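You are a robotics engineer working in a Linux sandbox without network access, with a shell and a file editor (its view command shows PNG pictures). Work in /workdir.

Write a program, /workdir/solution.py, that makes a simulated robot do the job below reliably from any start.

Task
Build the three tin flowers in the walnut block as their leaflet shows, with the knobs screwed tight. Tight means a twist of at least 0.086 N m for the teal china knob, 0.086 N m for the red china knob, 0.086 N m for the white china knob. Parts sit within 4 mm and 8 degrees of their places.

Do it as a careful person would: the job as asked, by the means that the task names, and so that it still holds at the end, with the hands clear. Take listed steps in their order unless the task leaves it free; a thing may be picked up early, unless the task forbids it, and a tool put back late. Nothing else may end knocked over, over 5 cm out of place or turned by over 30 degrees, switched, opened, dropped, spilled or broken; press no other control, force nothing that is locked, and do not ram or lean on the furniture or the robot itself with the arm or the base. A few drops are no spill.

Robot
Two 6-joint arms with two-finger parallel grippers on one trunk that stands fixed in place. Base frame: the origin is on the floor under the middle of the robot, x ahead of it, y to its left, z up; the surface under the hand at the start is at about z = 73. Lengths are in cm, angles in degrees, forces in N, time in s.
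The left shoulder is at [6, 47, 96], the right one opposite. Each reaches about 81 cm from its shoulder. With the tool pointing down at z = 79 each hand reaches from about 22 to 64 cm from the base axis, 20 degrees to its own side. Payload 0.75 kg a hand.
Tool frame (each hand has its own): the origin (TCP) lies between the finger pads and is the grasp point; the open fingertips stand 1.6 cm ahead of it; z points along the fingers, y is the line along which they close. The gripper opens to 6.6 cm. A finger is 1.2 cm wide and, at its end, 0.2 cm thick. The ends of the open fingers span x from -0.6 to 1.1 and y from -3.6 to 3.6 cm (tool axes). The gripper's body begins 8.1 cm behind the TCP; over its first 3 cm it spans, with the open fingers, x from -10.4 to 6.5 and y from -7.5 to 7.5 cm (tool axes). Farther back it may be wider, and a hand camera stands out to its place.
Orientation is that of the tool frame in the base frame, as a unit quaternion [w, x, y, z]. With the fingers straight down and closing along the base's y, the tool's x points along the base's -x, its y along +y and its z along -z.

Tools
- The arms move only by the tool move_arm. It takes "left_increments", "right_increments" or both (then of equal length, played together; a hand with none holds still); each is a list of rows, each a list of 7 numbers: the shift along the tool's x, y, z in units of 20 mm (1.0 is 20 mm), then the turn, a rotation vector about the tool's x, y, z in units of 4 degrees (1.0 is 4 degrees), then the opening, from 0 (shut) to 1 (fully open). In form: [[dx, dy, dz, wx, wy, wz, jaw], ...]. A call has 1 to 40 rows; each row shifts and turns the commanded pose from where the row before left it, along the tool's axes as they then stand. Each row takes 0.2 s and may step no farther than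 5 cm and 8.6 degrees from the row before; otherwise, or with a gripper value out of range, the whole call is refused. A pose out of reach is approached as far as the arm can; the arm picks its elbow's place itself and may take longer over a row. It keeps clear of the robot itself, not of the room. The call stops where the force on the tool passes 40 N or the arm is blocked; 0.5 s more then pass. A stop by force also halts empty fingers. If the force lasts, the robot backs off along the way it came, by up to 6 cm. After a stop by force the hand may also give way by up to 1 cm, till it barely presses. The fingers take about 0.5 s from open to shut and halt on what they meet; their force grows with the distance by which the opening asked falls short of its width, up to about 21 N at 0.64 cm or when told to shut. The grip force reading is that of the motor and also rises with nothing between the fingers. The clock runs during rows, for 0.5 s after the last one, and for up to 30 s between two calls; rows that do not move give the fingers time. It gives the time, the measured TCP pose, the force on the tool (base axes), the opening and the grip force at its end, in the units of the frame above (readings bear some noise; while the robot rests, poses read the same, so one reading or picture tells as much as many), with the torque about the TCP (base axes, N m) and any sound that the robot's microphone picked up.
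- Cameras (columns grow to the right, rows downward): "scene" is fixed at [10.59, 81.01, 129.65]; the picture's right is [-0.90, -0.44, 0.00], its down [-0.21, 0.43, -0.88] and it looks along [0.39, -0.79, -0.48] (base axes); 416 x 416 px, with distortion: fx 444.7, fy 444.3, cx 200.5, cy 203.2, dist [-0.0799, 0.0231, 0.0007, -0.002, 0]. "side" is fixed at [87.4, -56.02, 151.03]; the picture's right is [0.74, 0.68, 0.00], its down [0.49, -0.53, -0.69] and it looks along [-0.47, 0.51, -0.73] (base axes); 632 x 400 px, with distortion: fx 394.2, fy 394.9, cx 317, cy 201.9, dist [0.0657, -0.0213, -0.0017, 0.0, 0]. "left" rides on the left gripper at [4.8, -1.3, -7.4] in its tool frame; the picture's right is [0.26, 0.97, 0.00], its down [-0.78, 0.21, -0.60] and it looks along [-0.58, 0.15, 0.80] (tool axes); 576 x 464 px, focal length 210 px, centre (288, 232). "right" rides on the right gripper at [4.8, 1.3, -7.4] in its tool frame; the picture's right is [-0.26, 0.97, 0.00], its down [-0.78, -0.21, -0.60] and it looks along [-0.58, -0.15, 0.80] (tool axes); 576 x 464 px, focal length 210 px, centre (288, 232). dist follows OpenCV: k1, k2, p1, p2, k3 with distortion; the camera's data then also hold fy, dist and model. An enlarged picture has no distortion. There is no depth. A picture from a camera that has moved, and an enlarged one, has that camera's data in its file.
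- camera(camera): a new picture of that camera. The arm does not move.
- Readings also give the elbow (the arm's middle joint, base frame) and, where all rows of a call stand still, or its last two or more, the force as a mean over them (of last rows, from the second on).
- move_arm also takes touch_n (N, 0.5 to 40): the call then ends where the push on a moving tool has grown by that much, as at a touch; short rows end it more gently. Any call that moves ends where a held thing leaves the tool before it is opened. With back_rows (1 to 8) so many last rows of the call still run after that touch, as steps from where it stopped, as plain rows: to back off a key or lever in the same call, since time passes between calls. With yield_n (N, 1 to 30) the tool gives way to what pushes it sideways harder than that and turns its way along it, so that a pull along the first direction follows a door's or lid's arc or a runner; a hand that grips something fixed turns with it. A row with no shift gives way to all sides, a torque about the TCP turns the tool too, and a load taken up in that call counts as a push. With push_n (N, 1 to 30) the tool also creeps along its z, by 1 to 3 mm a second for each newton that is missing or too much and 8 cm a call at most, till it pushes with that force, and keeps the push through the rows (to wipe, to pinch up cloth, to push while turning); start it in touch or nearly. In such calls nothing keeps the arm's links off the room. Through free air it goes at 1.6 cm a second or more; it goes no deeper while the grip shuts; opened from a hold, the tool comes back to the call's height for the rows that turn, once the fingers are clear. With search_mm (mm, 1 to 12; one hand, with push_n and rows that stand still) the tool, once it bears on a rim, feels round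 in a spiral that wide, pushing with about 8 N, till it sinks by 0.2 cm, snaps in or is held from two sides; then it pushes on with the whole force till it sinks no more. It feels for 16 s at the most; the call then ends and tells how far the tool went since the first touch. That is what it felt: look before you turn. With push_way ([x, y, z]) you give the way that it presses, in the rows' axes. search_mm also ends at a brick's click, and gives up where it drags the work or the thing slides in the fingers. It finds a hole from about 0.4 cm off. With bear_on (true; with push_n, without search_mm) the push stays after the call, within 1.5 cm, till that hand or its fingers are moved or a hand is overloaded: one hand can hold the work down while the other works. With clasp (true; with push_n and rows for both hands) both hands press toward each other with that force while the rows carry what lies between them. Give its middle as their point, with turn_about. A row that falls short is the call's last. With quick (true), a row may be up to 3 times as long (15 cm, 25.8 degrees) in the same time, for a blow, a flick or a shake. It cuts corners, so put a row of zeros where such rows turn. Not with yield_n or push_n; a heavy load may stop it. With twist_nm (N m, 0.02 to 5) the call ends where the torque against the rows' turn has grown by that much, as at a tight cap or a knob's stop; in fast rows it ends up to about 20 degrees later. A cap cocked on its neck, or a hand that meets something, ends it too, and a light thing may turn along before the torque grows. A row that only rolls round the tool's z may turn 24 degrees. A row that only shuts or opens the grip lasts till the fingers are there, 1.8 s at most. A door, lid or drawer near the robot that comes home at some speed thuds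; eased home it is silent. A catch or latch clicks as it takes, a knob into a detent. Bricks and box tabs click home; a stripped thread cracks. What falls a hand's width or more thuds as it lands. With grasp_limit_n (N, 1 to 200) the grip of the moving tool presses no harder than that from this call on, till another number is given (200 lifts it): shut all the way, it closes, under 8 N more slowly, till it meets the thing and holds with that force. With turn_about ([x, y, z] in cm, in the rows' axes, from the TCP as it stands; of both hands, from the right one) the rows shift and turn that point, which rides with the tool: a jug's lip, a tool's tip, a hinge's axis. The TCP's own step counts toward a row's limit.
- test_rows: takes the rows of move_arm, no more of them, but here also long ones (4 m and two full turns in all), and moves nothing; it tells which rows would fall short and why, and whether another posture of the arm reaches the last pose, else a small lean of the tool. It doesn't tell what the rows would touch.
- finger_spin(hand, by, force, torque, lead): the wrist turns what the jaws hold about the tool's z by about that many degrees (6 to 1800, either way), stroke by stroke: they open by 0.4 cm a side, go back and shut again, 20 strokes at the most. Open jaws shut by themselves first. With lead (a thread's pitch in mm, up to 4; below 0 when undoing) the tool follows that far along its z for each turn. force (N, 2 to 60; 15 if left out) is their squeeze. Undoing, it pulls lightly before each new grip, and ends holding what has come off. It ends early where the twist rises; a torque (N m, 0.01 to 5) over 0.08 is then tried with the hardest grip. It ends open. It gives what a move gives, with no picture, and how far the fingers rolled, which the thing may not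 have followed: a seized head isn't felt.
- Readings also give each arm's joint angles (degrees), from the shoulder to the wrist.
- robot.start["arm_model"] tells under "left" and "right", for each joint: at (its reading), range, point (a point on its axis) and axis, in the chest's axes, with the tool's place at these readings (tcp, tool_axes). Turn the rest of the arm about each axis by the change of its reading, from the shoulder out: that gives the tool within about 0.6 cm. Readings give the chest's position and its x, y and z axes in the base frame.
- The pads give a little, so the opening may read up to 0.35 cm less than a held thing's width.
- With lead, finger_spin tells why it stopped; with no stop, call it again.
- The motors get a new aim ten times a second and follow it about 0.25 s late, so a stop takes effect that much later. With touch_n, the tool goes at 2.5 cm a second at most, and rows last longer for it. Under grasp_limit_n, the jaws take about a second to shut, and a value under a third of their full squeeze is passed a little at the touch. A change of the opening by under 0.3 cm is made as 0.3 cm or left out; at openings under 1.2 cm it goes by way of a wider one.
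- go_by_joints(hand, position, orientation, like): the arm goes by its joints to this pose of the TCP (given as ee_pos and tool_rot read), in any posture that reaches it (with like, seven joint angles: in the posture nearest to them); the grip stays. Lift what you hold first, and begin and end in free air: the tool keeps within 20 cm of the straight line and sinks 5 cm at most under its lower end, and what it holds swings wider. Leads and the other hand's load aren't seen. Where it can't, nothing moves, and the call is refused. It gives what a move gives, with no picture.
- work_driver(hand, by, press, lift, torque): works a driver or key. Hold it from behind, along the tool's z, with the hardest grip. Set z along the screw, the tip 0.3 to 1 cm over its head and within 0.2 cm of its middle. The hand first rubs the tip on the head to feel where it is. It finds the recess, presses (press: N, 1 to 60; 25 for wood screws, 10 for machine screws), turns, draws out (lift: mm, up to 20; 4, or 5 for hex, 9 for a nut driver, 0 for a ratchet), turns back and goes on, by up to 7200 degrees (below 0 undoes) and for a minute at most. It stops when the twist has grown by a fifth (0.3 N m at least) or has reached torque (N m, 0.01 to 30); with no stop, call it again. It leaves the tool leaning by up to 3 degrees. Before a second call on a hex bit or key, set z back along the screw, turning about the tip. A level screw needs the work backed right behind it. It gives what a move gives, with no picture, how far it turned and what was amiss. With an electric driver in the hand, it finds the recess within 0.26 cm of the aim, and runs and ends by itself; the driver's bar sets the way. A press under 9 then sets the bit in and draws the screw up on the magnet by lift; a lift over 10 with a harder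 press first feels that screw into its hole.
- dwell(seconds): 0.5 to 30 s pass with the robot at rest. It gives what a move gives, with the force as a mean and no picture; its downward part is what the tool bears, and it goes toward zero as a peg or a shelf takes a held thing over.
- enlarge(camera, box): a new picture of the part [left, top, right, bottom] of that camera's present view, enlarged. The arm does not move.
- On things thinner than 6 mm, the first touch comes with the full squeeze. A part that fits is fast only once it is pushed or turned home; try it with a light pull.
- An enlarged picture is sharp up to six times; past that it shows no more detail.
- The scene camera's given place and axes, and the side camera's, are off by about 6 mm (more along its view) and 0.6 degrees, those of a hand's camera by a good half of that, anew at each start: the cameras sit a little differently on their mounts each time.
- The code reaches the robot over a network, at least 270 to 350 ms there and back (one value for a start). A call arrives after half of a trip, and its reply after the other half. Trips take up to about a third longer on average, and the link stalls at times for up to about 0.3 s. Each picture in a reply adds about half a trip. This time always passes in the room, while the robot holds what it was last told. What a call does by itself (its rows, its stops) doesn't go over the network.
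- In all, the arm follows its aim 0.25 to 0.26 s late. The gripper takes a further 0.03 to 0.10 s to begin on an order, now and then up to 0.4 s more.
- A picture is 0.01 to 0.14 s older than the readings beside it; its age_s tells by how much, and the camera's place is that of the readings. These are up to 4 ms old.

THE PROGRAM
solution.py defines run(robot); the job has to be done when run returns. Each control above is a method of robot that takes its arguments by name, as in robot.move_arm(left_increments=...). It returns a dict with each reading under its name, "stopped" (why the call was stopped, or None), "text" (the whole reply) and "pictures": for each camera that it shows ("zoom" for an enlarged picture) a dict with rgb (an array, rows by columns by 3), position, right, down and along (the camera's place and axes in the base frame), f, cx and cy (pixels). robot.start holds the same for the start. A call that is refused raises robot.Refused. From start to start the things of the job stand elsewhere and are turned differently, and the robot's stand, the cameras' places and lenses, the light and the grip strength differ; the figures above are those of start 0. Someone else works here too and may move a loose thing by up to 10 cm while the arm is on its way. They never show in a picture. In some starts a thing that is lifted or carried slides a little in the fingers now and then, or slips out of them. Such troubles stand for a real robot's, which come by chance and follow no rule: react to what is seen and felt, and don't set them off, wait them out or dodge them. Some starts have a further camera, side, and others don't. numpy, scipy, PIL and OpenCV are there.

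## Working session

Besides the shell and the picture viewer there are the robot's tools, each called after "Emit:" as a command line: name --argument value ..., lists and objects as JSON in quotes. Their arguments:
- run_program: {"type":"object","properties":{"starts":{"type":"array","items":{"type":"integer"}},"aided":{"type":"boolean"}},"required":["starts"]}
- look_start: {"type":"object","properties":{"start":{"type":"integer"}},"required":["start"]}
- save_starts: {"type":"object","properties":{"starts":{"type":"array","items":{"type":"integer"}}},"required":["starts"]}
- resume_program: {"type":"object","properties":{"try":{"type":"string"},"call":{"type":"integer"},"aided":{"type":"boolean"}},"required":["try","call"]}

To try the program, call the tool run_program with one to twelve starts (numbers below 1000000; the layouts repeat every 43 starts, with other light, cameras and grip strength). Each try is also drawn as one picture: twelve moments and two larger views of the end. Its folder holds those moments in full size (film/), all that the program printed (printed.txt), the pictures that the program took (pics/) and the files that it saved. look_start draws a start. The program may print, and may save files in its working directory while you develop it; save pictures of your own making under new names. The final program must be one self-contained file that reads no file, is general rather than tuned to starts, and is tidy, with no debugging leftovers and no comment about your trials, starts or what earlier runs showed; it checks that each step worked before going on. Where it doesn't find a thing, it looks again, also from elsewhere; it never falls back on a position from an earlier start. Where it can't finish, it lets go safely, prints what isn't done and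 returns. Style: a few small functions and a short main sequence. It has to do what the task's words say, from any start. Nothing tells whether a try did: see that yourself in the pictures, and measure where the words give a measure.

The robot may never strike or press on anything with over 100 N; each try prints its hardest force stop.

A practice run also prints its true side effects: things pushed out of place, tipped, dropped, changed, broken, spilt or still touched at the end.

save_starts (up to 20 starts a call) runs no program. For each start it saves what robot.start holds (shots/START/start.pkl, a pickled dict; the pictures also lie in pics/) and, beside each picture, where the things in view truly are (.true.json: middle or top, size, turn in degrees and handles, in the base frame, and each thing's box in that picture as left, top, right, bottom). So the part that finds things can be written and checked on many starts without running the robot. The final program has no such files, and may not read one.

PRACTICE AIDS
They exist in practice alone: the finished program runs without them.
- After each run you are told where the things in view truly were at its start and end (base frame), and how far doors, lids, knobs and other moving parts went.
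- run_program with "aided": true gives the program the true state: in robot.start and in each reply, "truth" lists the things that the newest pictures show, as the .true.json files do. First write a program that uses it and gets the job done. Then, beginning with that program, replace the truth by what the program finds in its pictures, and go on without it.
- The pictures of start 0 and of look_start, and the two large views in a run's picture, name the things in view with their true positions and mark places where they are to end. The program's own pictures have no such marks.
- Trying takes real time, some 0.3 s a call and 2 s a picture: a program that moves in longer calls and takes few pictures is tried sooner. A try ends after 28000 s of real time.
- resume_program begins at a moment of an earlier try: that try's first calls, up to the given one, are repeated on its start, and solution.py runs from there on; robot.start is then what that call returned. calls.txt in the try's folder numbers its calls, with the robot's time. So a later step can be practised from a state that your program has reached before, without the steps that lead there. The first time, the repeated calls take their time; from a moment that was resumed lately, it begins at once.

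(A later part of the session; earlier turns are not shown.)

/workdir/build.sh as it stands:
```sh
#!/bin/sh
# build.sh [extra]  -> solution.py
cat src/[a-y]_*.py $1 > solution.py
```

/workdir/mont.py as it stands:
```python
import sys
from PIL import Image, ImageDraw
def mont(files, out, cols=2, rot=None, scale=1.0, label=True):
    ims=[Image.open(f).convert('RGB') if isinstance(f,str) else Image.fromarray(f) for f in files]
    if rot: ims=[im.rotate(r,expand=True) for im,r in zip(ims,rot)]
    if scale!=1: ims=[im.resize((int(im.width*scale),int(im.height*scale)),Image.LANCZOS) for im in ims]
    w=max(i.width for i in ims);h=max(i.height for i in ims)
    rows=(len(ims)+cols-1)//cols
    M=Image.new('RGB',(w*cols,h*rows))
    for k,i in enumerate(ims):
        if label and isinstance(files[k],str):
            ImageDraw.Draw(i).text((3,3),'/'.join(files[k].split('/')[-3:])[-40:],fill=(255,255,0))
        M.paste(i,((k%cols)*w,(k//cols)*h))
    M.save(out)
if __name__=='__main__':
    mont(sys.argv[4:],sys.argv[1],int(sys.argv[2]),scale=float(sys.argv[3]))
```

Emit:
run_program --starts '[0,1,2,3,4,5,7,8,9,12,20,22]'

```text
start 0: the program ran to its end; ended at 77 s after 38 calls; force stops 0; side effects: none; picture: runs/010_start0/film.png
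truly, at the start (base frame, cm): walnut block middle [47.5, 0.0, 76.1], turned -90.0 degrees; middle stem middle [56.0, 31.0, 79.7], turned -90.0 degrees; leaf sleeve middle [29.2, 24.6, 75.3], turned -87.0 degrees; short green spindle middle [59.1, 41.7, 73.9], turned 1.0 degrees; copper tart tin middle [49.8, -33.7, 74.8], turned -9.0 degrees; dark pinion middle [54.2, -40.5, 73.6], turned 173.0 degrees; tall stem middle [56.0, 24.5, 81.3], turned -90.0 degrees; leaf sleeve middle [52.4, 36.4, 75.3], turned 50.0 degrees; long green spindle middle [64.0, 29.3, 73.9], turned 91.0 degrees; silver tart tin middle [41.6, -23.6, 74.8], turned 162.0 degrees; dark pinion middle [41.0, -36.0, 74.8], turned -178.0 degrees; short stem middle [56.0, 18.0, 78.1], turned -90.0 degrees; leaf sleeve middle [38.8, 30.4, 75.3], turned 129.0 degrees; brass tart tin middle [61.2, -27.0, 74.5], turned -75.0 degrees; dark pinion middle [59.8, -13.3, 74.8], turned -109.0 degrees; teal china knob middle [36.1, -16.9, 75.3], turned -12.0 degrees
truly, at the end (base frame, cm): walnut block middle [47.5, 0.0, 76.1], turned -90.0 degrees; middle stem middle [56.0, 31.0, 79.7], turned -90.0 degrees; leaf sleeve middle [29.2, 24.6, 75.3], turned -87.0 degrees; short green spindle middle [59.1, 41.7, 73.9], turned 1.0 degrees; copper tart tin middle [49.8, -33.7, 74.8], turned -9.0 degrees; dark pinion middle [54.2, -40.5, 73.6], turned 173.0 degrees; tall stem middle [56.0, 24.5, 81.3], turned -90.0 degrees; leaf sleeve middle [52.4, 36.4, 75.3], turned 50.0 degrees; long green spindle middle [64.0, 29.3, 73.9], turned 91.0 degrees; silver tart tin middle [41.6, -23.6, 74.8], turned 162.0 degrees; dark pinion middle [41.0, -36.0, 74.8], turned -178.0 degrees; short stem middle [56.0, 18.0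, 78.1], turned -90.0 degrees; leaf sleeve middle [38.8, 30.4, 75.3], turned 129.0 degrees; brass tart tin middle [61.2, -27.0, 74.5], turned -75.0 degrees; dark pinion middle [59.8, -13.3, 74.8], turned -109.0 degrees; teal china knob middle [36.1, -16.9, 75.3], turned -12.0 degrees

start 1: the program ran to its end; ended at 83 s after 38 calls; force stops 0; side effects: none; picture: runs/010_start1/film.png
truly, at the start (base frame, cm): walnut block middle [42.9, -1.1, 76.1], turned 129.0 degrees; middle stem middle [56.0, 31.0, 79.7], turned -90.0 degrees; leaf sleeve middle [42.0, 33.4, 75.3], turned 127.0 degrees; short green spindle middle [32.4, 35.0, 75.8], turned 13.0 degrees; copper tart tin middle [55.0, -16.5, 74.8], turned -90.0 degrees; dark pinion middle [44.9, -20.0, 74.8], turned 80.0 degrees; tall stem middle [56.0, 24.5, 81.3], turned -90.0 degrees; leaf sleeve middle [52.1, 15.4, 75.3], turned 110.0 degrees; long green spindle middle [60.2, 15.7, 77.4], turned 29.0 degrees; silver tart tin middle [39.9, -43.0, 73.6], turned -108.0 degrees; dark pinion middle [42.5, -25.7, 74.8], turned -95.0 degrees; short stem middle [56.0, 18.0, 78.1], turned -90.0 degrees; leaf sleeve middle [38.2, 25.7, 75.3], turned 163.0 degrees; brass tart tin middle [61.0, -37.0, 74.5], turned 114.0 degrees; dark pinion middle [50.6, -43.9, 73.6], turned -60.0 degrees; teal china knob middle [58.9, -23.8, 75.3], turned 159.0 degrees
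truly, at the end (base frame, cm): walnut block middle [42.9, -1.1, 76.1], turned 129.0 degrees; middle stem middle [56.0, 31.0, 79.7], turned -90.0 degrees; leaf sleeve middle [42.0, 33.4, 75.3], turned 127.0 degrees; short green spindle middle [32.4, 35.0, 75.8], turned 13.0 degrees; copper tart tin middle [55.0, -16.5, 74.8], turned -90.0 degrees; dark pinion middle [44.9, -20.0, 74.8], turned 80.0 degrees; tall stem middle [56.0, 24.5, 81.3], turned -90.0 degrees; leaf sleeve middle [52.1, 15.4, 75.3], turned 110.0 degrees; long green spindle middle [60.2, 15.7, 77.4], turned 29.0 degrees; silver tart tin middle [39.9, -43.0, 73.6], turned -108.0 degrees; dark pinion middle [42.5, -25.7, 74.8], turned -95.0 degrees; short stem middle [56.0, 18.0, 78.1], turned -90.0 degrees; leaf sleeve middle [38.2, 25.7, 75.3], turned 163.0 degrees; brass tart tin middle [61.0, -37.0, 74.5], turned 114.0 degrees; dark pinion middle [50.6, -43.9, 73.6], turned -60.0 degrees; teal china knob middle [58.9, -23.8, 75.3], turned 159.0 degrees

start 2: the program ran to its end; ended at 78 s after 38 calls; force stops 0; side effects: none; picture: runs/010_start2/film.png
truly, at the start (base frame, cm): walnut block middle [42.4, -4.9, 76.1], turned -89.0 degrees; middle stem middle [50.6, 26.2, 79.7], turned -89.0 degrees; leaf sleeve middle [37.7, 24.6, 75.3], turned 97.0 degrees; short green spindle middle [48.0, 30.3, 75.8], turned -139.0 degrees; copper tart tin middle [52.0, -33.9, 74.8], turned 1.0 degrees; dark pinion middle [52.9, -12.6, 74.8], turned -57.0 degrees; tall stem middle [50.7, 19.7, 81.3], turned -89.0 degrees; leaf sleeve middle [28.5, -2.9, 75.3], turned 22.0 degrees; long green spindle middle [50.0, 6.9, 77.4], turned 144.0 degrees; silver tart tin middle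 [26.9, -13.4, 74.8], turned 160.0 degrees; dark pinion middle [34.0, -8.8, 74.8], turned 140.0 degrees; short stem middle [50.7, 13.2, 78.1], turned -89.0 degrees; leaf sleeve middle [28.1, 30.5, 75.3], turned -106.0 degrees; brass tart tin middle [42.1, -30.6, 74.8], turned -166.0 degrees; dark pinion middle [39.9, -21.1, 74.8], turned -153.0 degrees; teal china knob middle [42.8, -38.7, 75.3], turned 85.0 degrees
truly, at the end (base frame, cm): walnut block middle [42.4, -4.9, 76.1], turned -89.0 degrees; middle stem middle [50.6, 26.2, 79.7], turned -89.0 degrees; leaf sleeve middle [37.7, 24.6, 75.3], turned 97.0 degrees; short green spindle middle [48.0, 30.3, 75.8], turned -139.0 degrees; copper tart tin middle [52.0, -33.9, 74.8], turned 1.0 degrees; dark pinion middle [52.9, -12.6, 74.8], turned -57.0 degrees; tall stem middle [50.7, 19.7, 81.3], turned -89.0 degrees; leaf sleeve middle [28.5, -2.9, 75.3], turned 22.0 degrees; long green spindle middle [50.0, 6.9, 77.4], turned 144.0 degrees; silver tart tin middle [26.9, -13.4, 74.8], turned 160.0 degrees; dark pinion middle [34.0, -8.8, 74.8], turned 140.0 degrees; short stem middle [50.7, 13.2, 78.1], turned -89.0 degrees; leaf sleeve middle [28.1, 30.5, 75.3], turned -106.0 degrees; brass tart tin middle [42.1, -30.6, 74.8], turned -166.0 degrees; dark pinion middle [39.9, -21.1, 74.8], turned -153.0 degrees; teal china knob middle [42.8, -38.7, 75.3], turned 85.0 degrees

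start 3: the program ran to its end; ended at 77 s after 38 calls; force stops 0; side effects: none; picture: runs/010_start3/film.png
truly, at the start (base frame, cm): walnut block middle [47.5, 0.0, 76.1], turned -90.0 degrees; middle stem middle [56.0, 31.0, 79.7], turned -90.0 degrees; leaf sleeve middle [43.0, 20.5, 75.3], turned 106.0 degrees; short green spindle middle [57.9, 36.3, 75.8], turned 104.0 degrees; copper tart tin middle [57.2, -20.4, 74.8], turned -151.0 degrees; dark pinion middle [35.9, -3.1, 74.8], turned -168.0 degrees; tall stem middle [56.0, 24.5, 81.3], turned -90.0 degrees; leaf sleeve middle [40.4, 33.7, 75.3], turned 157.0 degrees; long green spindle middle [33.3, 35.4, 77.4], turned -15.0 degrees; silver tart tin middle [56.7, -34.9, 74.8], turned -32.0 degrees; dark pinion middle [59.4, -11.1, 74.8], turned 89.0 degrees; short stem middle [56.0, 18.0, 78.1], turned -90.0 degrees; leaf sleeve middle [32.5, 11.6, 75.3], turned 33.0 degrees; brass tart tin middle [46.5, -36.5, 74.8], turned -95.0 degrees; dark pinion middle [38.5, -36.1, 74.8], turned 104.0 degrees; teal china knob middle [28.9, -10.9, 75.3], turned 10.0 degrees
truly, at the end (base frame, cm): walnut block middle [47.5, 0.0, 76.1], turned -90.0 degrees; middle stem middle [56.0, 31.0, 79.7], turned -90.0 degrees; leaf sleeve middle [43.0, 20.5, 75.3], turned 106.0 degrees; short green spindle middle [57.9, 36.3, 75.8], turned 104.0 degrees; copper tart tin middle [57.2, -20.4, 74.8], turned -151.0 degrees; dark pinion middle [35.9, -3.1, 74.8], turned -168.0 degrees; tall stem middle [56.0, 24.5, 81.3], turned -90.0 degrees; leaf sleeve middle [40.4, 33.7, 75.3], turned 157.0 degrees; long green spindle middle [33.3, 35.4, 77.4], turned -15.0 degrees; silver tart tin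 middle [56.7, -34.9, 74.8], turned -32.0 degrees; dark pinion middle [59.4, -11.1, 74.8], turned 89.0 degrees; short stem middle [56.0, 18.0, 78.1], turned -90.0 degrees; leaf sleeve middle [32.5, 11.6, 75.3], turned 33.0 degrees; brass tart tin middle [46.5, -36.5, 74.8], turned -95.0 degrees; dark pinion middle [38.5, -36.1, 74.8], turned 104.0 degrees; teal china knob middle [28.9, -10.9, 75.3], turned 10.0 degrees

start 4: the program ran to its end; ended at 78 s after 38 calls; force stops 0; side effects: none; picture: runs/010_start4/film.png
truly, at the start (base frame, cm): walnut block middle [42.5, 0.0, 76.1], turned -90.0 degrees; middle stem middle [51.0, 31.0, 79.7], turned -90.0 degrees; leaf sleeve middle [50.1, 38.5, 74.1], turned -172.0 degrees; short green spindle middle [35.5, 1.5, 75.8], turned 113.0 degrees; copper tart tin middle [52.3, -12.0, 74.8], turned -175.0 degrees; dark pinion middle [56.3, -29.9, 74.3], turned -150.0 degrees; tall stem middle [51.0, 24.5, 81.3], turned -90.0 degrees; leaf sleeve middle [27.1, 8.4, 75.3], turned -76.0 degrees; long green spindle middle [52.5, 14.2, 77.4], turned -62.0 degrees; silver tart tin middle [45.6, -20.6, 74.8], turned -64.0 degrees; dark pinion middle [44.0, -34.3, 74.8], turned 31.0 degrees; short stem middle [51.0, 18.0, 78.1], turned -90.0 degrees; leaf sleeve middle [30.7, 29.3, 75.3], turned 144.0 degrees; brass tart tin middle [35.9, -29.6, 74.8], turned -105.0 degrees; dark pinion middle [52.2, -1.7, 74.8], turned 122.0 degrees; teal china knob middle [31.6, -11.9, 75.3], turned 77.0 degrees
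truly, at the end (base frame, cm): walnut block middle [42.5, 0.0, 76.1], turned -90.0 degrees; middle stem middle [51.0, 31.0, 79.7], turned -90.0 degrees; leaf sleeve middle [50.1, 38.5, 74.1], turned -172.0 degrees; short green spindle middle [35.5, 1.5, 75.8], turned 113.0 degrees; copper tart tin middle [52.3, -12.0, 74.8], turned -175.0 degrees; dark pinion middle [56.3, -29.9, 74.3], turned -150.0 degrees; tall stem middle [51.0, 24.5, 81.3], turned -90.0 degrees; leaf sleeve middle [27.1, 8.4, 75.3], turned -76.0 degrees; long green spindle middle [52.5, 14.2, 77.4], turned -62.0 degrees; silver tart tin middle [45.6, -20.6, 74.8], turned -64.0 degrees; dark pinion middle [44.0, -34.3, 74.8], turned 31.0 degrees; short stem middle [51.0, 18.0, 78.1], turned -90.0 degrees; leaf sleeve middle [30.7, 29.3, 75.3], turned 144.0 degrees; brass tart tin middle [35.9, -29.6, 74.8], turned -105.0 degrees; dark pinion middle [52.2, -1.7, 74.8], turned 122.0 degrees; teal china knob middle [31.6, -11.9, 75.3], turned 77.0 degrees

start 5: the program ran to its end; ended at 79 s after 38 calls; force stops 0; side effects: none; picture: runs/010_start5/film.png
truly, at the start (base frame, cm): walnut block middle [42.5, 0.0, 76.1], turned -90.0 degrees; middle stem middle [51.0, 31.0, 79.7], turned -90.0 degrees; leaf sleeve middle [29.1, 17.3, 75.3], turned 166.0 degrees; short green spindle middle [59.2, 27.4, 73.9], turned -81.0 degrees; copper tart tin middle [30.9, -36.8, 74.8], turned -15.0 degrees; dark pinion middle [54.9, -12.9, 74.8], turned -74.0 degrees; tall stem middle [51.0, 24.5, 81.3], turned -90.0 degrees; leaf sleeve middle [53.4, 10.2, 75.3], turned 86.0 degrees; long green spindle middle [47.4, 24.3, 77.4], turned -91.0 degrees; silver tart tin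 middle [48.4, -27.7, 74.8], turned 106.0 degrees; dark pinion middle [26.5, -10.4, 74.8], turned 58.0 degrees; short stem middle [51.0, 18.0, 78.1], turned -90.0 degrees; leaf sleeve middle [40.9, 15.5, 75.3], turned -146.0 degrees; brass tart tin middle [51.2, -44.7, 73.6], turned -126.0 degrees; dark pinion middle [31.6, -28.0, 74.8], turned 112.0 degrees; teal china knob middle [42.8, -16.1, 75.3], turned 55.0 degrees
truly, at the end (base frame, cm): walnut block middle [42.5, 0.0, 76.1], turned -90.0 degrees; middle stem middle [51.0, 31.0, 79.7], turned -90.0 degrees; leaf sleeve middle [29.1, 17.3, 75.3], turned 166.0 degrees; short green spindle middle [59.2, 27.4, 73.9], turned -81.0 degrees; copper tart tin middle [30.9, -36.8, 74.8], turned -15.0 degrees; dark pinion middle [54.9, -12.9, 74.8], turned -74.0 degrees; tall stem middle [51.0, 24.5, 81.3], turned -90.0 degrees; leaf sleeve middle [53.4, 10.2, 75.3], turned 86.0 degrees; long green spindle middle [47.4, 24.3, 77.4], turned -91.0 degrees; silver tart tin middle [48.4, -27.7, 74.8], turned 106.0 degrees; dark pinion middle [26.5, -10.4, 74.8], turned 58.0 degrees; short stem middle [51.0, 18.0, 78.1], turned -90.0 degrees; leaf sleeve middle [40.9, 15.5, 75.3], turned -146.0 degrees; brass tart tin middle [51.2, -44.7, 73.6], turned -126.0 degrees; dark pinion middle [31.6, -28.0, 74.8], turned 112.0 degrees; teal china knob middle [42.8, -16.1, 75.3], turned 55.0 degrees

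start 7: the program ran to its end; ended at 78 s after 38 calls; force stops 0; side effects: none; picture: runs/010_start7/film.png
truly, at the start (base frame, cm): walnut block middle [46.4, -16.4, 76.1], turned 7.0 degrees; middle stem middle [56.0, 21.0, 79.7], turned -90.0 degrees; leaf sleeve middle [38.0, 8.9, 75.3], turned -7.0 degrees; short green spindle middle [46.2, -7.1, 75.8], turned 123.0 degrees; copper tart tin middle [54.4, -29.0, 74.8], turned 25.0 degrees; dark pinion middle [41.6, -32.8, 74.8], turned -28.0 degrees; tall stem middle [56.0, 14.5, 81.3], turned -90.0 degrees; leaf sleeve middle [36.1, 19.9, 75.3], turned -13.0 degrees; long green spindle middle [43.1, 17.6, 77.4], turned 12.0 degrees; silver tart tin middle [32.0, -41.7, 74.8], turned -131.0 degrees; dark pinion middle [39.3, -40.4, 74.8], turned 147.0 degrees; short stem middle [56.0, 8.0, 78.1], turned -90.0 degrees; leaf sleeve middle [47.7, 28.9, 73.8], turned 174.0 degrees; brass tart tin middle [57.9, -39.7, 74.8], turned 158.0 degrees; dark pinion middle [48.5, -40.8, 74.8], turned 177.0 degrees; teal china knob middle [47.8, -29.6, 75.3], turned 177.0 degrees
truly, at the end (base frame, cm): walnut block middle [46.4, -16.4, 76.1], turned 7.0 degrees; middle stem middle [56.0, 21.0, 79.7], turned -90.0 degrees; leaf sleeve middle [38.0, 8.9, 75.3], turned -7.0 degrees; short green spindle middle [46.2, -7.1, 75.8], turned 123.0 degrees; copper tart tin middle [54.4, -29.0, 74.8], turned 25.0 degrees; dark pinion middle [41.6, -32.8, 74.8], turned -28.0 degrees; tall stem middle [56.0, 14.5, 81.3], turned -90.0 degrees; leaf sleeve middle [36.1, 19.9, 75.3], turned -13.0 degrees; long green spindle middle [43.1, 17.6, 77.4], turned 12.0 degrees; silver tart tin middle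 [32.0, -41.7, 74.8], turned -131.0 degrees; dark pinion middle [39.3, -40.4, 74.8], turned 147.0 degrees; short stem middle [56.0, 8.0, 78.1], turned -90.0 degrees; leaf sleeve middle [47.7, 28.9, 73.8], turned 174.0 degrees; brass tart tin middle [57.9, -39.7, 74.8], turned 158.0 degrees; dark pinion middle [48.5, -40.8, 74.8], turned 177.0 degrees; teal china knob middle [47.8, -29.6, 75.3], turned 177.0 degrees

start 8: the program ran to its end; ended at 81 s after 38 calls; force stops 0; side effects: none; picture: runs/010_start8/film.png
truly, at the start (base frame, cm): walnut block middle [51.7, -10.3, 76.1], turned -91.0 degrees; middle stem middle [60.5, 20.6, 79.7], turned -91.0 degrees; leaf sleeve middle [47.1, 22.9, 75.3], turned 37.0 degrees; short green spindle middle [39.5, -2.2, 75.8], turned -3.0 degrees; copper tart tin middle [61.3, -29.5, 74.8], turned 95.0 degrees; dark pinion middle [45.0, -34.8, 74.8], turned -9.0 degrees; tall stem middle [60.5, 14.1, 81.3], turned -91.0 degrees; leaf sleeve middle [62.4, -6.7, 75.3], turned -58.0 degrees; long green spindle middle [34.3, 16.2, 77.4], turned 48.0 degrees; silver tart tin middle [51.5, -37.7, 74.8], turned 80.0 degrees; dark pinion middle [47.2, -46.4, 74.8], turned 107.0 degrees; short stem middle [60.4, 7.6, 78.1], turned -91.0 degrees; leaf sleeve middle [50.6, 7.3, 75.3], turned -16.0 degrees; brass tart tin middle [67.9, -48.0, 73.6], turned -171.0 degrees; dark pinion middle [58.6, -48.1, 74.3], turned 9.0 degrees; teal china knob middle [45.9, -48.7, 74.3], turned -174.0 degrees
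truly, at the end (base frame, cm): walnut block middle [51.7, -10.3, 76.1], turned -91.0 degrees; middle stem middle [60.5, 20.6, 79.7], turned -91.0 degrees; leaf sleeve middle [47.1, 22.9, 75.3], turned 37.0 degrees; short green spindle middle [39.5, -2.2, 75.8], turned -3.0 degrees; copper tart tin middle [61.3, -29.5, 74.8], turned 95.0 degrees; dark pinion middle [45.0, -34.8, 74.8], turned -9.0 degrees; tall stem middle [60.5, 14.1, 81.3], turned -91.0 degrees; leaf sleeve middle [62.4, -6.7, 75.3], turned -58.0 degrees; long green spindle middle [34.3, 16.2, 77.4], turned 48.0 degrees; silver tart tin middle [51.5, -37.7, 74.8], turned 80.0 degrees; dark pinion middle [47.2, -46.4, 74.8], turned 107.0 degrees; short stem middle [60.4, 7.6, 78.1], turned -91.0 degrees; leaf sleeve middle [50.6, 7.3, 75.3], turned -16.0 degrees; brass tart tin middle [67.9, -48.0, 73.6], turned -171.0 degrees; dark pinion middle [58.6, -48.1, 74.3], turned 9.0 degrees; teal china knob middle [45.9, -48.7, 74.3], turned -174.0 degrees

start 9: the program ran to its end; ended at 78 s after 38 calls; force stops 0; side effects: none; picture: runs/010_start9/film.png
truly, at the start (base frame, cm): walnut block middle [47.5, 0.0, 76.1], turned -90.0 degrees; middle stem middle [56.0, 31.0, 79.7], turned -90.0 degrees; leaf sleeve middle [29.9, 10.5, 75.3], turned 70.0 degrees; short green spindle middle [67.7, 28.9, 73.9], turned -81.0 degrees; copper tart tin middle [30.8, -28.9, 74.8], turned 87.0 degrees; dark pinion middle [32.4, -0.6, 74.8], turned -58.0 degrees; tall stem middle [56.0, 24.5, 81.3], turned -90.0 degrees; leaf sleeve middle [47.7, 24.3, 75.3], turned 45.0 degrees; long green spindle middle [56.6, 6.7, 77.4], turned -75.0 degrees; silver tart tin middle [47.3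, -40.8, 73.6], turned 34.0 degrees; dark pinion middle [63.4, -31.1, 73.6], turned 137.0 degrees; short stem middle [56.0, 18.0, 78.1], turned -90.0 degrees; leaf sleeve middle [41.3, 34.2, 75.3], turned -68.0 degrees; brass tart tin middle [40.6, -18.1, 74.8], turned 122.0 degrees; dark pinion middle [39.1, -8.9, 74.8], turned -83.0 degrees; teal china knob middle [55.5, -3.8, 75.3], turned 174.0 degrees
truly, at the end (base frame, cm): walnut block middle [47.5, 0.0, 76.1], turned -90.0 degrees; middle stem middle [56.0, 31.0, 79.7], turned -90.0 degrees; leaf sleeve middle [29.9, 10.5, 75.3], turned 70.0 degrees; short green spindle middle [67.7, 28.9, 73.9], turned -81.0 degrees; copper tart tin middle [30.8, -28.9, 74.8], turned 87.0 degrees; dark pinion middle [32.4, -0.6, 74.8], turned -58.0 degrees; tall stem middle [56.0, 24.5, 81.3], turned -90.0 degrees; leaf sleeve middle [47.7, 24.3, 75.3], turned 45.0 degrees; long green spindle middle [56.6, 6.7, 77.4], turned -75.0 degrees; silver tart tin middle [47.3, -40.8, 73.6], turned 34.0 degrees; dark pinion middle [63.4, -31.1, 73.6], turned 137.0 degrees; short stem middle [56.0, 18.0, 78.1], turned -90.0 degrees; leaf sleeve middle [41.3, 34.2, 75.3], turned -68.0 degrees; brass tart tin middle [40.6, -18.1, 74.8], turned 122.0 degrees; dark pinion middle [39.1, -8.9, 74.8], turned -83.0 degrees; teal china knob middle [55.5, -3.8, 75.3], turned 174.0 degrees

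start 12: the program ran to its end; ended at 78 s after 38 calls; force stops 0; side effects: none; picture: runs/010_start12/film.png
truly, at the start (base frame, cm): walnut block middle [42.5, -5.0, 76.1], turned -90.0 degrees; middle stem middle [51.0, 26.0, 79.7], turned -90.0 degrees; leaf sleeve middle [44.9, 27.7, 75.3], turned -82.0 degrees; short green spindle middle [54.0, 7.9, 75.8], turned -90.0 degrees; copper tart tin middle [46.6, -26.9, 74.8], turned -128.0 degrees; dark pinion middle [43.9, -19.4, 74.8], turned 177.0 degrees; tall stem middle [51.0, 19.5, 81.3], turned -90.0 degrees; leaf sleeve middle [36.1, 34.7, 73.8], turned 24.0 degrees; long green spindle middle [27.2, -1.9, 77.4], turned 106.0 degrees; silver tart tin middle [31.0, -14.7, 74.8], turned 177.0 degrees; dark pinion middle [28.6, -38.2, 74.8], turned 123.0 degrees; short stem middle [51.0, 13.0, 78.1], turned -90.0 degrees; leaf sleeve middle [28.2, 10.0, 75.3], turned -23.0 degrees; brass tart tin middle [39.0, -51.7, 73.6], turned 3.0 degrees; dark pinion middle [38.8, -24.0, 74.8], turned -165.0 degrees; teal china knob middle [34.7, -33.3, 75.3], turned 179.0 degrees
truly, at the end (base frame, cm): walnut block middle [42.5, -5.0, 76.1], turned -90.0 degrees; middle stem middle [51.0, 26.0, 79.7], turned -90.0 degrees; leaf sleeve middle [44.9, 27.7, 75.3], turned -82.0 degrees; short green spindle middle [54.0, 7.9, 75.8], turned -90.0 degrees; copper tart tin middle [46.6, -26.9, 74.8], turned -128.0 degrees; dark pinion middle [43.9, -19.4, 74.8], turned 177.0 degrees; tall stem middle [51.0, 19.5, 81.3], turned -90.0 degrees; leaf sleeve middle [36.1, 34.7, 73.8], turned 24.0 degrees; long green spindle middle [27.2, -1.9, 77.4], turned 106.0 degrees; silver tart tin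 middle [31.0, -14.7, 74.8], turned 177.0 degrees; dark pinion middle [28.6, -38.2, 74.8], turned 123.0 degrees; short stem middle [51.0, 13.0, 78.1], turned -90.0 degrees; leaf sleeve middle [28.2, 10.0, 75.3], turned -23.0 degrees; brass tart tin middle [39.0, -51.7, 73.6], turned 3.0 degrees; dark pinion middle [38.8, -24.0, 74.8], turned -165.0 degrees; teal china knob middle [34.7, -33.3, 75.3], turned 179.0 degrees

start 20: the program ran to its end; ended at 79 s after 38 calls; force stops 0; side effects: none; picture: runs/010_start20/film.png
truly, at the start (base frame, cm): walnut block middle [48.9, -9.4, 76.1], turned 159.0 degrees; middle stem middle [56.0, 26.0, 79.7], turned -90.0 degrees; leaf sleeve middle [37.9, 33.6, 74.2], turned 78.0 degrees; short green spindle middle [31.2, 2.0, 75.8], turned -3.0 degrees; copper tart tin middle [34.8, -22.2, 74.8], turned 19.0 degrees; dark pinion middle [50.8, -30.9, 74.8], turned 133.0 degrees; tall stem middle [56.0, 19.5, 81.3], turned -90.0 degrees; leaf sleeve middle [43.1, 15.7, 75.3], turned 87.0 degrees; long green spindle middle [60.4, 19.9, 77.4], turned -14.0 degrees; silver tart tin middle [49.3, -47.2, 73.6], turned 34.0 degrees; dark pinion middle [41.5, -42.6, 74.4], turned 58.0 degrees; short stem middle [56.0, 13.0, 78.1], turned -90.0 degrees; leaf sleeve middle [39.4, 7.4, 75.3], turned 178.0 degrees; brass tart tin middle [60.6, -46.3, 73.6], turned -88.0 degrees; dark pinion middle [57.0, -32.5, 74.8], turned 22.0 degrees; teal china knob middle [43.0, -27.8, 75.3], turned -55.0 degrees
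truly, at the end (base frame, cm): walnut block middle [48.9, -9.4, 76.1], turned 159.0 degrees; middle stem middle [56.0, 26.0, 79.7], turned -90.0 degrees; leaf sleeve middle [37.9, 33.6, 74.2], turned 78.0 degrees; short green spindle middle [31.2, 2.0, 75.8], turned -3.0 degrees; copper tart tin middle [34.8, -22.2, 74.8], turned 19.0 degrees; dark pinion middle [50.8, -30.9, 74.8], turned 133.0 degrees; tall stem middle [56.0, 19.5, 81.3], turned -90.0 degrees; leaf sleeve middle [43.1, 15.7, 75.3], turned 87.0 degrees; long green spindle middle [60.4, 19.9, 77.4], turned -14.0 degrees; silver tart tin middle [49.3, -47.2, 73.6], turned 34.0 degrees; dark pinion middle [41.5, -42.6, 74.4], turned 58.0 degrees; short stem middle [56.0, 13.0, 78.1], turned -90.0 degrees; leaf sleeve middle [39.4, 7.4, 75.3], turned 178.0 degrees; brass tart tin middle [60.6, -46.3, 73.6], turned -88.0 degrees; dark pinion middle [57.0, -32.5, 74.8], turned 22.0 degrees; teal china knob middle [43.0, -27.8, 75.3], turned -55.0 degrees

start 22: the program ran to its end; ended at 77 s after 38 calls; force stops 0; side effects: none; picture: runs/010_start22/film.png
truly, at the start (base frame, cm): walnut block middle [52.5, 5.0, 76.1], turned -90.0 degrees; middle stem middle [61.0, 36.0, 79.7], turned -90.0 degrees; leaf sleeve middle [45.9, 21.7, 75.3], turned 13.0 degrees; short green spindle middle [38.8, 21.7, 75.8], turned 163.0 degrees; copper tart tin middle [36.3, -7.8, 74.8], turned -130.0 degrees; dark pinion middle [65.2, -23.8, 74.8], turned 158.0 degrees; tall stem middle [61.0, 29.5, 81.3], turned -90.0 degrees; leaf sleeve middle [49.6, 44.7, 73.8], turned -162.0 degrees; long green spindle middle [64.0, 7.6, 77.4], turned 27.0 degrees; silver tart tin middle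 [37.5, -21.0, 74.8], turned 9.0 degrees; dark pinion middle [52.6, -28.8, 74.8], turned 114.0 degrees; short stem middle [61.0, 23.0, 78.1], turned -90.0 degrees; leaf sleeve middle [34.6, 11.8, 75.3], turned -94.0 degrees; brass tart tin middle [58.8, -17.9, 74.8], turned 101.0 degrees; dark pinion middle [34.0, -14.7, 74.8], turned 3.0 degrees; teal china knob middle [50.1, -10.6, 75.3], turned 178.0 degrees
truly, at the end (base frame, cm): walnut block middle [52.5, 5.0, 76.1], turned -90.0 degrees; middle stem middle [61.0, 36.0, 79.7], turned -90.0 degrees; leaf sleeve middle [45.9, 21.7, 75.3], turned 13.0 degrees; short green spindle middle [38.8, 21.7, 75.8], turned 163.0 degrees; copper tart tin middle [36.3, -7.8, 74.8], turned -130.0 degrees; dark pinion middle [65.2, -23.8, 74.8], turned 158.0 degrees; tall stem middle [61.0, 29.5, 81.3], turned -90.0 degrees; leaf sleeve middle [49.6, 44.7, 73.8], turned -162.0 degrees; long green spindle middle [64.0, 7.6, 77.4], turned 27.0 degrees; silver tart tin middle [37.5, -21.0, 74.8], turned 9.0 degrees; dark pinion middle [52.6, -28.8, 74.8], turned 114.0 degrees; short stem middle [61.0, 23.0, 78.1], turned -90.0 degrees; leaf sleeve middle [34.6, 11.8, 75.3], turned -94.0 degrees; brass tart tin middle [58.8, -17.9, 74.8], turned 101.0 degrees; dark pinion middle [34.0, -14.7, 74.8], turned 3.0 degrees; teal china knob middle [50.1, -10.6, 75.3], turned 178.0 degrees
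```

```bash
cd /workdir && ls runs && cat > tmp/v1.py <<'E'
import sys; sys.path.insert(0,'/workdir')
import pickle,glob
from mont import mont
D=pickle.load(open(sys.argv[1]+'/survey.pkl','rb'))
mont([e['pic']['rgb'] for e in D['log']],'tmp/a.png',5,scale=0.7)
print({k:v for k,v in D['log'][0]['pic'].items() if k!='rgb'})
E
python3 tmp/v1.py runs/010_start8; df -h /workdir | tail -1; du -sh runs
```

```text
002_start0
004_start3
005_start2
005_start3
006_start3
007_start3
007_start9
008_start2
008_start3
009_start3
010_start0
010_start1
010_start12
010_start2
010_start20
010_start22
010_start3
010_start4
010_start5
010_start7
010_start8
010_start9
{'position': array([ 25.34,  13.51, 111.04]), 'right': array([-0.258 ,  0.9662,  0.0057]), 'down': array([0.777 , 0.204 , 0.5955]), 'along': array([ 0.5742,  0.1581, -0.8034]), 'f': 210.3, 'cx': 288.0, 'cy': 232.0, 'age_s': 0.015}
/dev/vda        252G  2.2G   79G   3% /
671M	runs
```

View /workdir/tmp/a.png

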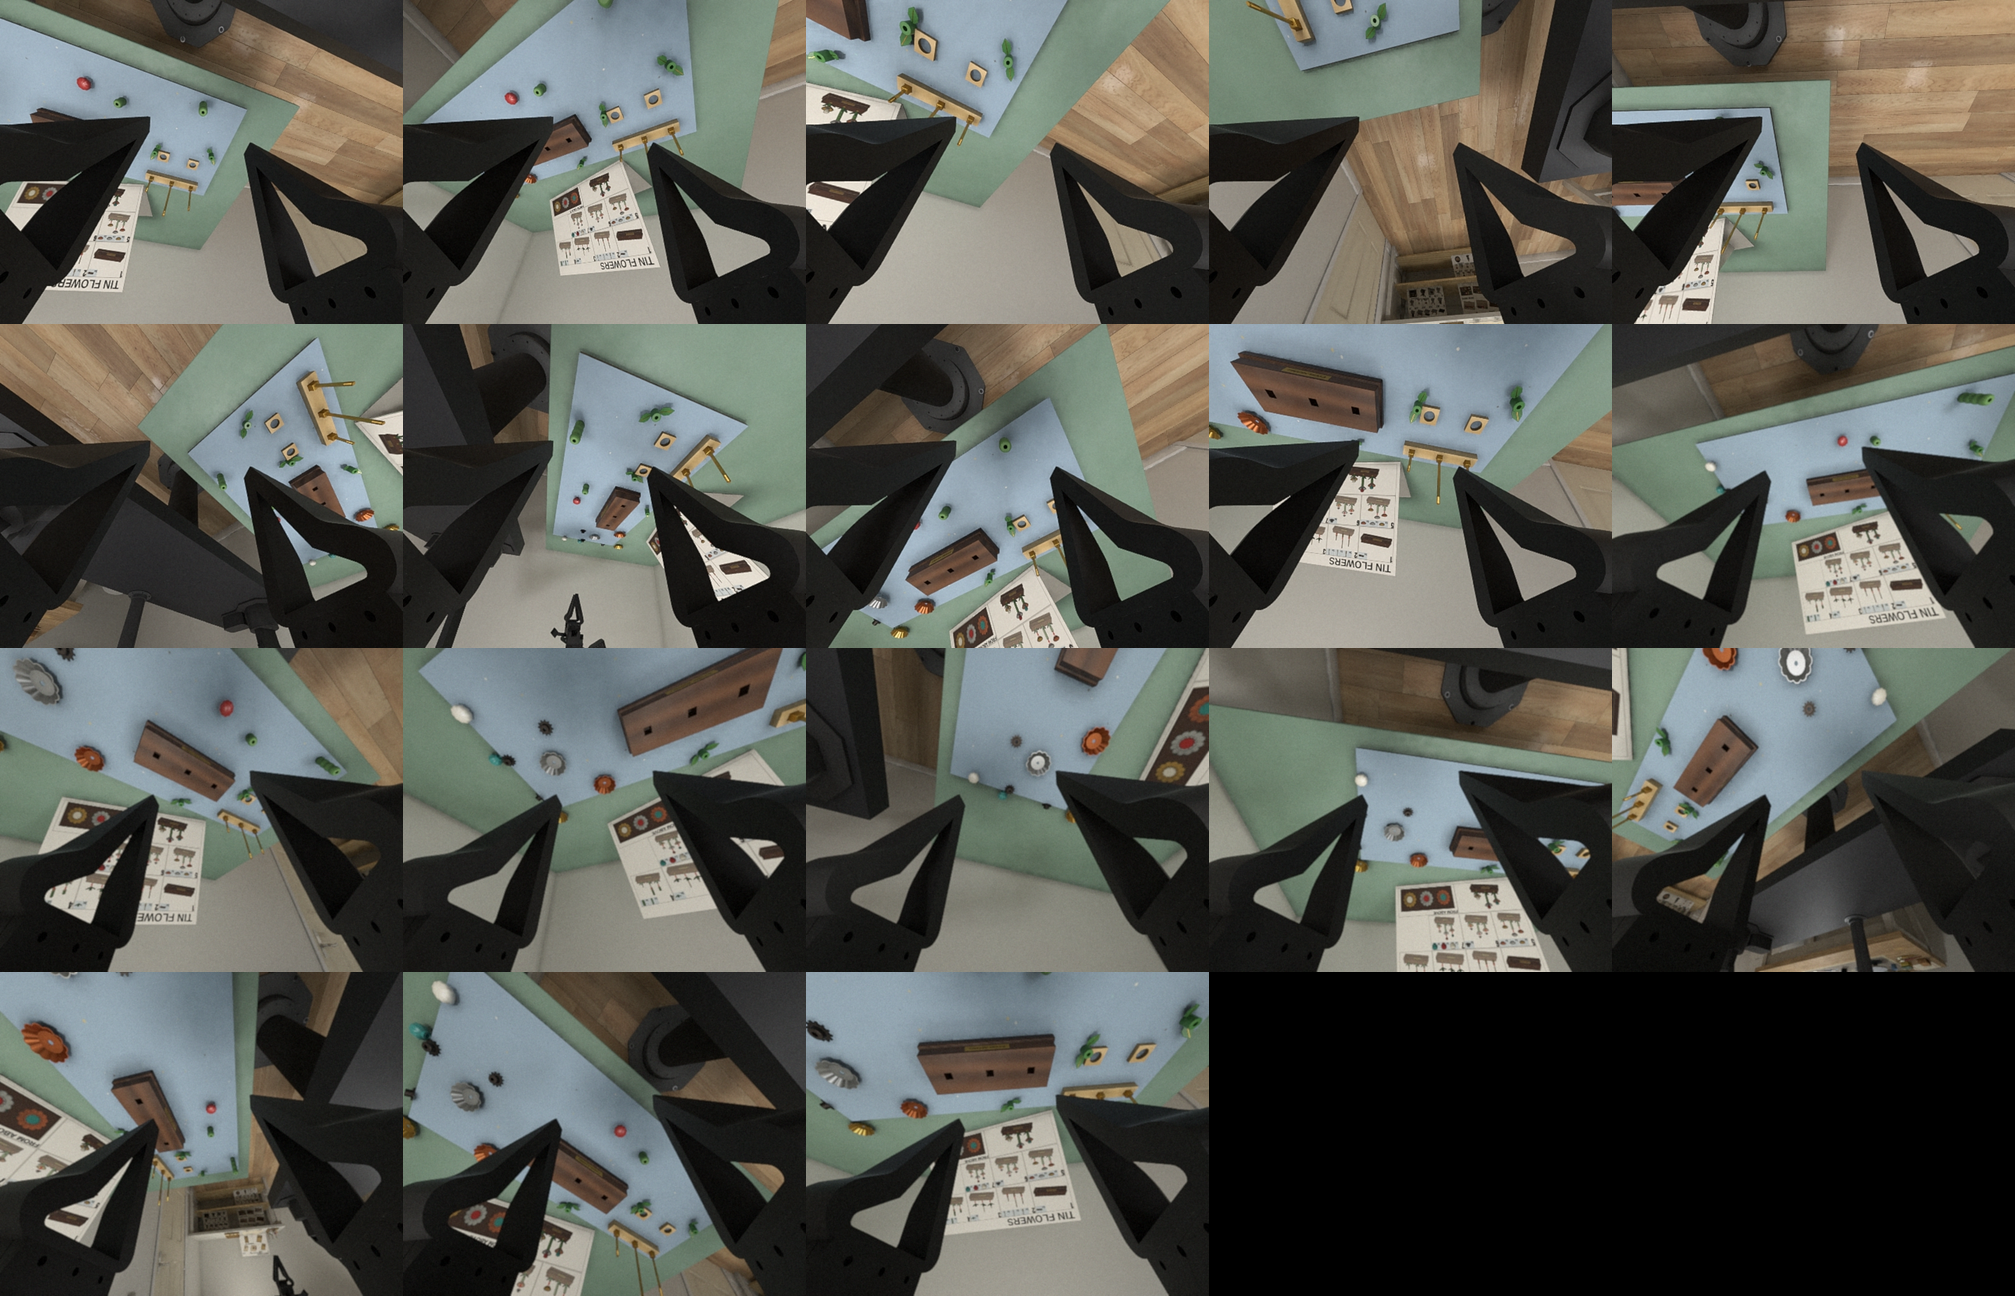

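```bash
cd /workdir
cat > tmp/chroma.py <<'E'
import sys; sys.path.insert(0,'/workdir')
import pickle,glob,numpy as np,cv2
from mont import mont
ims=[]
for f in sorted(glob.glob('runs/010*/survey.pkl')):
    D=pickle.load(open(f,'rb'))
    for side in('left','right'):
        H=np.zeros((160,160));out=[]
        for e in D['log']:
            if e['side']!=side: continue
            c=cv2.GaussianBlur(e['pic']['rgb'].astype('f4'),(0,0),1)[:200]+4
            u=np.log(c[...,2]/c[...,1]);v=np.log(c[...,0]/c[...,1]);m=c.max(2)>70
            H+=np.histogram2d(u[m],v[m],160,[[-.8,.8],[-.8,.8]])[0]
            mat=m&(u>0.02)&(v<-.05);tab=m&(u<-.05)&(v<-.1)
            out.append([np.median(u[mat]),np.median(v[mat]),np.median(u[tab]),np.median(v[tab]),np.median(c[mat][:,2]),np.percentile(c[mat][:,2],99)])
        out=np.array(out);print(f[9:-11],side[0],np.median(out,0).round(2),np.ptp(out,axis=0).round(2))
        ims.append(cv2.applyColorMap((np.log1p(H)*23).clip(0,255).astype('u1'),cv2.COLORMAP_JET)[...,::-1].copy())
mont(ims,'tmp/a.png',8,scale=1.4)
E
python3 tmp/chroma.py
```

```text
start0 l [ 5.0000e-02 -1.0000e-01 -1.5000e-01 -1.3000e-01  1.8628e+02  2.0604e+02] [0.000e+00 1.000e-02 2.000e-02 1.000e-02 3.497e+01 2.941e+01]
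start0 r [ 2.0000e-02 -5.0000e-02 -2.0000e-01 -1.0000e-01  1.8569e+02  2.0508e+02] [0.000e+00 0.000e+00 1.000e-02 0.000e+00 3.185e+01 2.736e+01]
start1 l [ 5.0000e-02 -1.2000e-01 -1.5000e-01 -1.6000e-01  1.6492e+02  1.8782e+02] [1.000e-02 1.000e-02 2.000e-02 2.000e-02 1.834e+01 1.992e+01]
start1 r [ 4.0000e-02 -1.1000e-01 -1.7000e-01 -1.5000e-01  1.8564e+02  1.9929e+02] [0.000e+00 0.000e+00 2.000e-02 1.000e-02 3.156e+01 3.991e+01]
start12 l [ 8.0000e-02 -1.6000e-01 -1.2000e-01 -2.1000e-01  1.8019e+02  2.0019e+02] [0.000e+00 2.000e-02 1.000e-02 2.000e-02 4.994e+01 2.742e+01]
start12 r [ 1.1000e-01 -1.5000e-01 -1.0000e-01 -2.0000e-01  2.1738e+02  2.4026e+02] [0.000e+00 0.000e+00 1.000e-02 1.000e-02 4.920e+01 4.011e+01]
start2 l [ 6.0000e-02 -9.0000e-02 -1.5000e-01 -1.3000e-01  1.6127e+02  1.8364e+02] [0.000e+00 1.000e-02 1.000e-02 1.000e-02 4.862e+01 3.983e+01]
start2 r [ 6.0000e-02 -9.0000e-02 -1.5000e-01 -1.3000e-01  1.6387e+02  1.8688e+02] [0.000e+00 0.000e+00 1.000e-02 1.000e-02 3.444e+01 2.645e+01]
start20 l [ 1.0000e-01 -1.3000e-01 -9.0000e-02 -1.7000e-01  1.9944e+02  2.2760e+02] [1.000e-02 1.000e-02 1.000e-02 1.000e-02 3.034e+01 3.205e+01]
start20 r [ 7.0000e-02 -1.1000e-01 -1.3000e-01 -1.5000e-01  2.0386e+02  2.2118e+02] [0.000e+00 0.000e+00 1.000e-02 1.000e-02 3.766e+01 3.615e+01]
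start22 l [ 1.3000e-01 -1.7000e-01 -7.0000e-02 -2.1000e-01  1.7310e+02  1.8874e+02] [1.000e-02 1.000e-02 3.000e-02 1.000e-02 2.799e+01 2.812e+01]
start22 r [ 9.0000e-02 -1.4000e-01 -1.2000e-01 -1.9000e-01  1.8028e+02  1.9261e+02] [0.000e+00 1.000e-02 1.000e-02 1.000e-02 4.165e+01 3.573e+01]
start3 l [ 8.0000e-02 -1.6000e-01 -1.1000e-01 -2.0000e-01  2.1245e+02  2.4370e+02] [0.000e+00 1.000e-02 1.000e-02 1.000e-02 3.956e+01 4.495e+01]
start3 r [ 6.0000e-02 -1.4000e-01 -1.3000e-01 -1.7000e-01  2.2258e+02  2.4492e+02] [1.000e-02 0.000e+00 1.000e-02 0.000e+00 3.040e+01 1.928e+01]
start4 l [ 3.0000e-02 -6.0000e-02 -2.0000e-01 -1.1000e-01  1.4651e+02  1.6241e+02] [0.000e+00 1.000e-02 1.000e-02 0.000e+00 2.797e+01 2.294e+01]
start4 r [ 2.0000e-02 -6.0000e-02 -2.1000e-01 -1.0000e-01  1.5883e+02  1.7375e+02] [0.000e+00 1.000e-02 0.000e+00 0.000e+00 2.317e+01 3.305e+01]
start5 l [ 1.0000e-01 -1.1000e-01 -9.0000e-02 -1.5000e-01  1.9392e+02  2.1516e+02] [1.000e-02 1.000e-02 2.000e-02 1.000e-02 5.129e+01 5.266e+01]
start5 r [ 8.0000e-02 -1.2000e-01 -1.3000e-01 -1.6000e-01  2.0088e+02  2.1543e+02] [0.000e+00 0.000e+00 1.000e-02 1.000e-02 4.188e+01 2.028e+01]
start7 l [ 7.0000e-02 -1.2000e-01 -1.3000e-01 -1.6000e-01  1.6089e+02  1.7706e+02] [1.000e-02 1.000e-02 1.000e-02 2.000e-02 4.392e+01 2.957e+01]
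start7 r [ 1.0000e-01 -1.6000e-01 -1.1000e-01 -2.1000e-01  1.9119e+02  2.1710e+02] [0.000e+00 0.000e+00 1.000e-02 1.000e-02 3.096e+01 3.307e+01]
start8 l [ 7.0000e-02 -1.1000e-01 -1.2000e-01 -1.4000e-01  1.7764e+02  1.9964e+02] [1.000e-02 1.000e-02 2.000e-02 1.000e-02 3.107e+01 3.569e+01]
start8 r [ 6.0000e-02 -1.1000e-01 -1.4000e-01 -1.5000e-01  1.7077e+02  1.8192e+02] [0.000e+00 0.000e+00 1.000e-02 2.000e-02 3.155e+01 2.351e+01]
start9 l [ 9.0000e-02 -1.3000e-01 -1.1000e-01 -1.7000e-01  1.8693e+02  2.0604e+02] [0.000e+00 1.000e-02 2.000e-02 2.000e-02 3.114e+01 5.441e+01]
start9 r [ 6.0000e-02 -8.0000e-02 -1.5000e-01 -1.2000e-01  1.9816e+02  2.1103e+02] [0.000e+00 0.000e+00 1.000e-02 1.000e-02 4.293e+01 3.957e+01]
```

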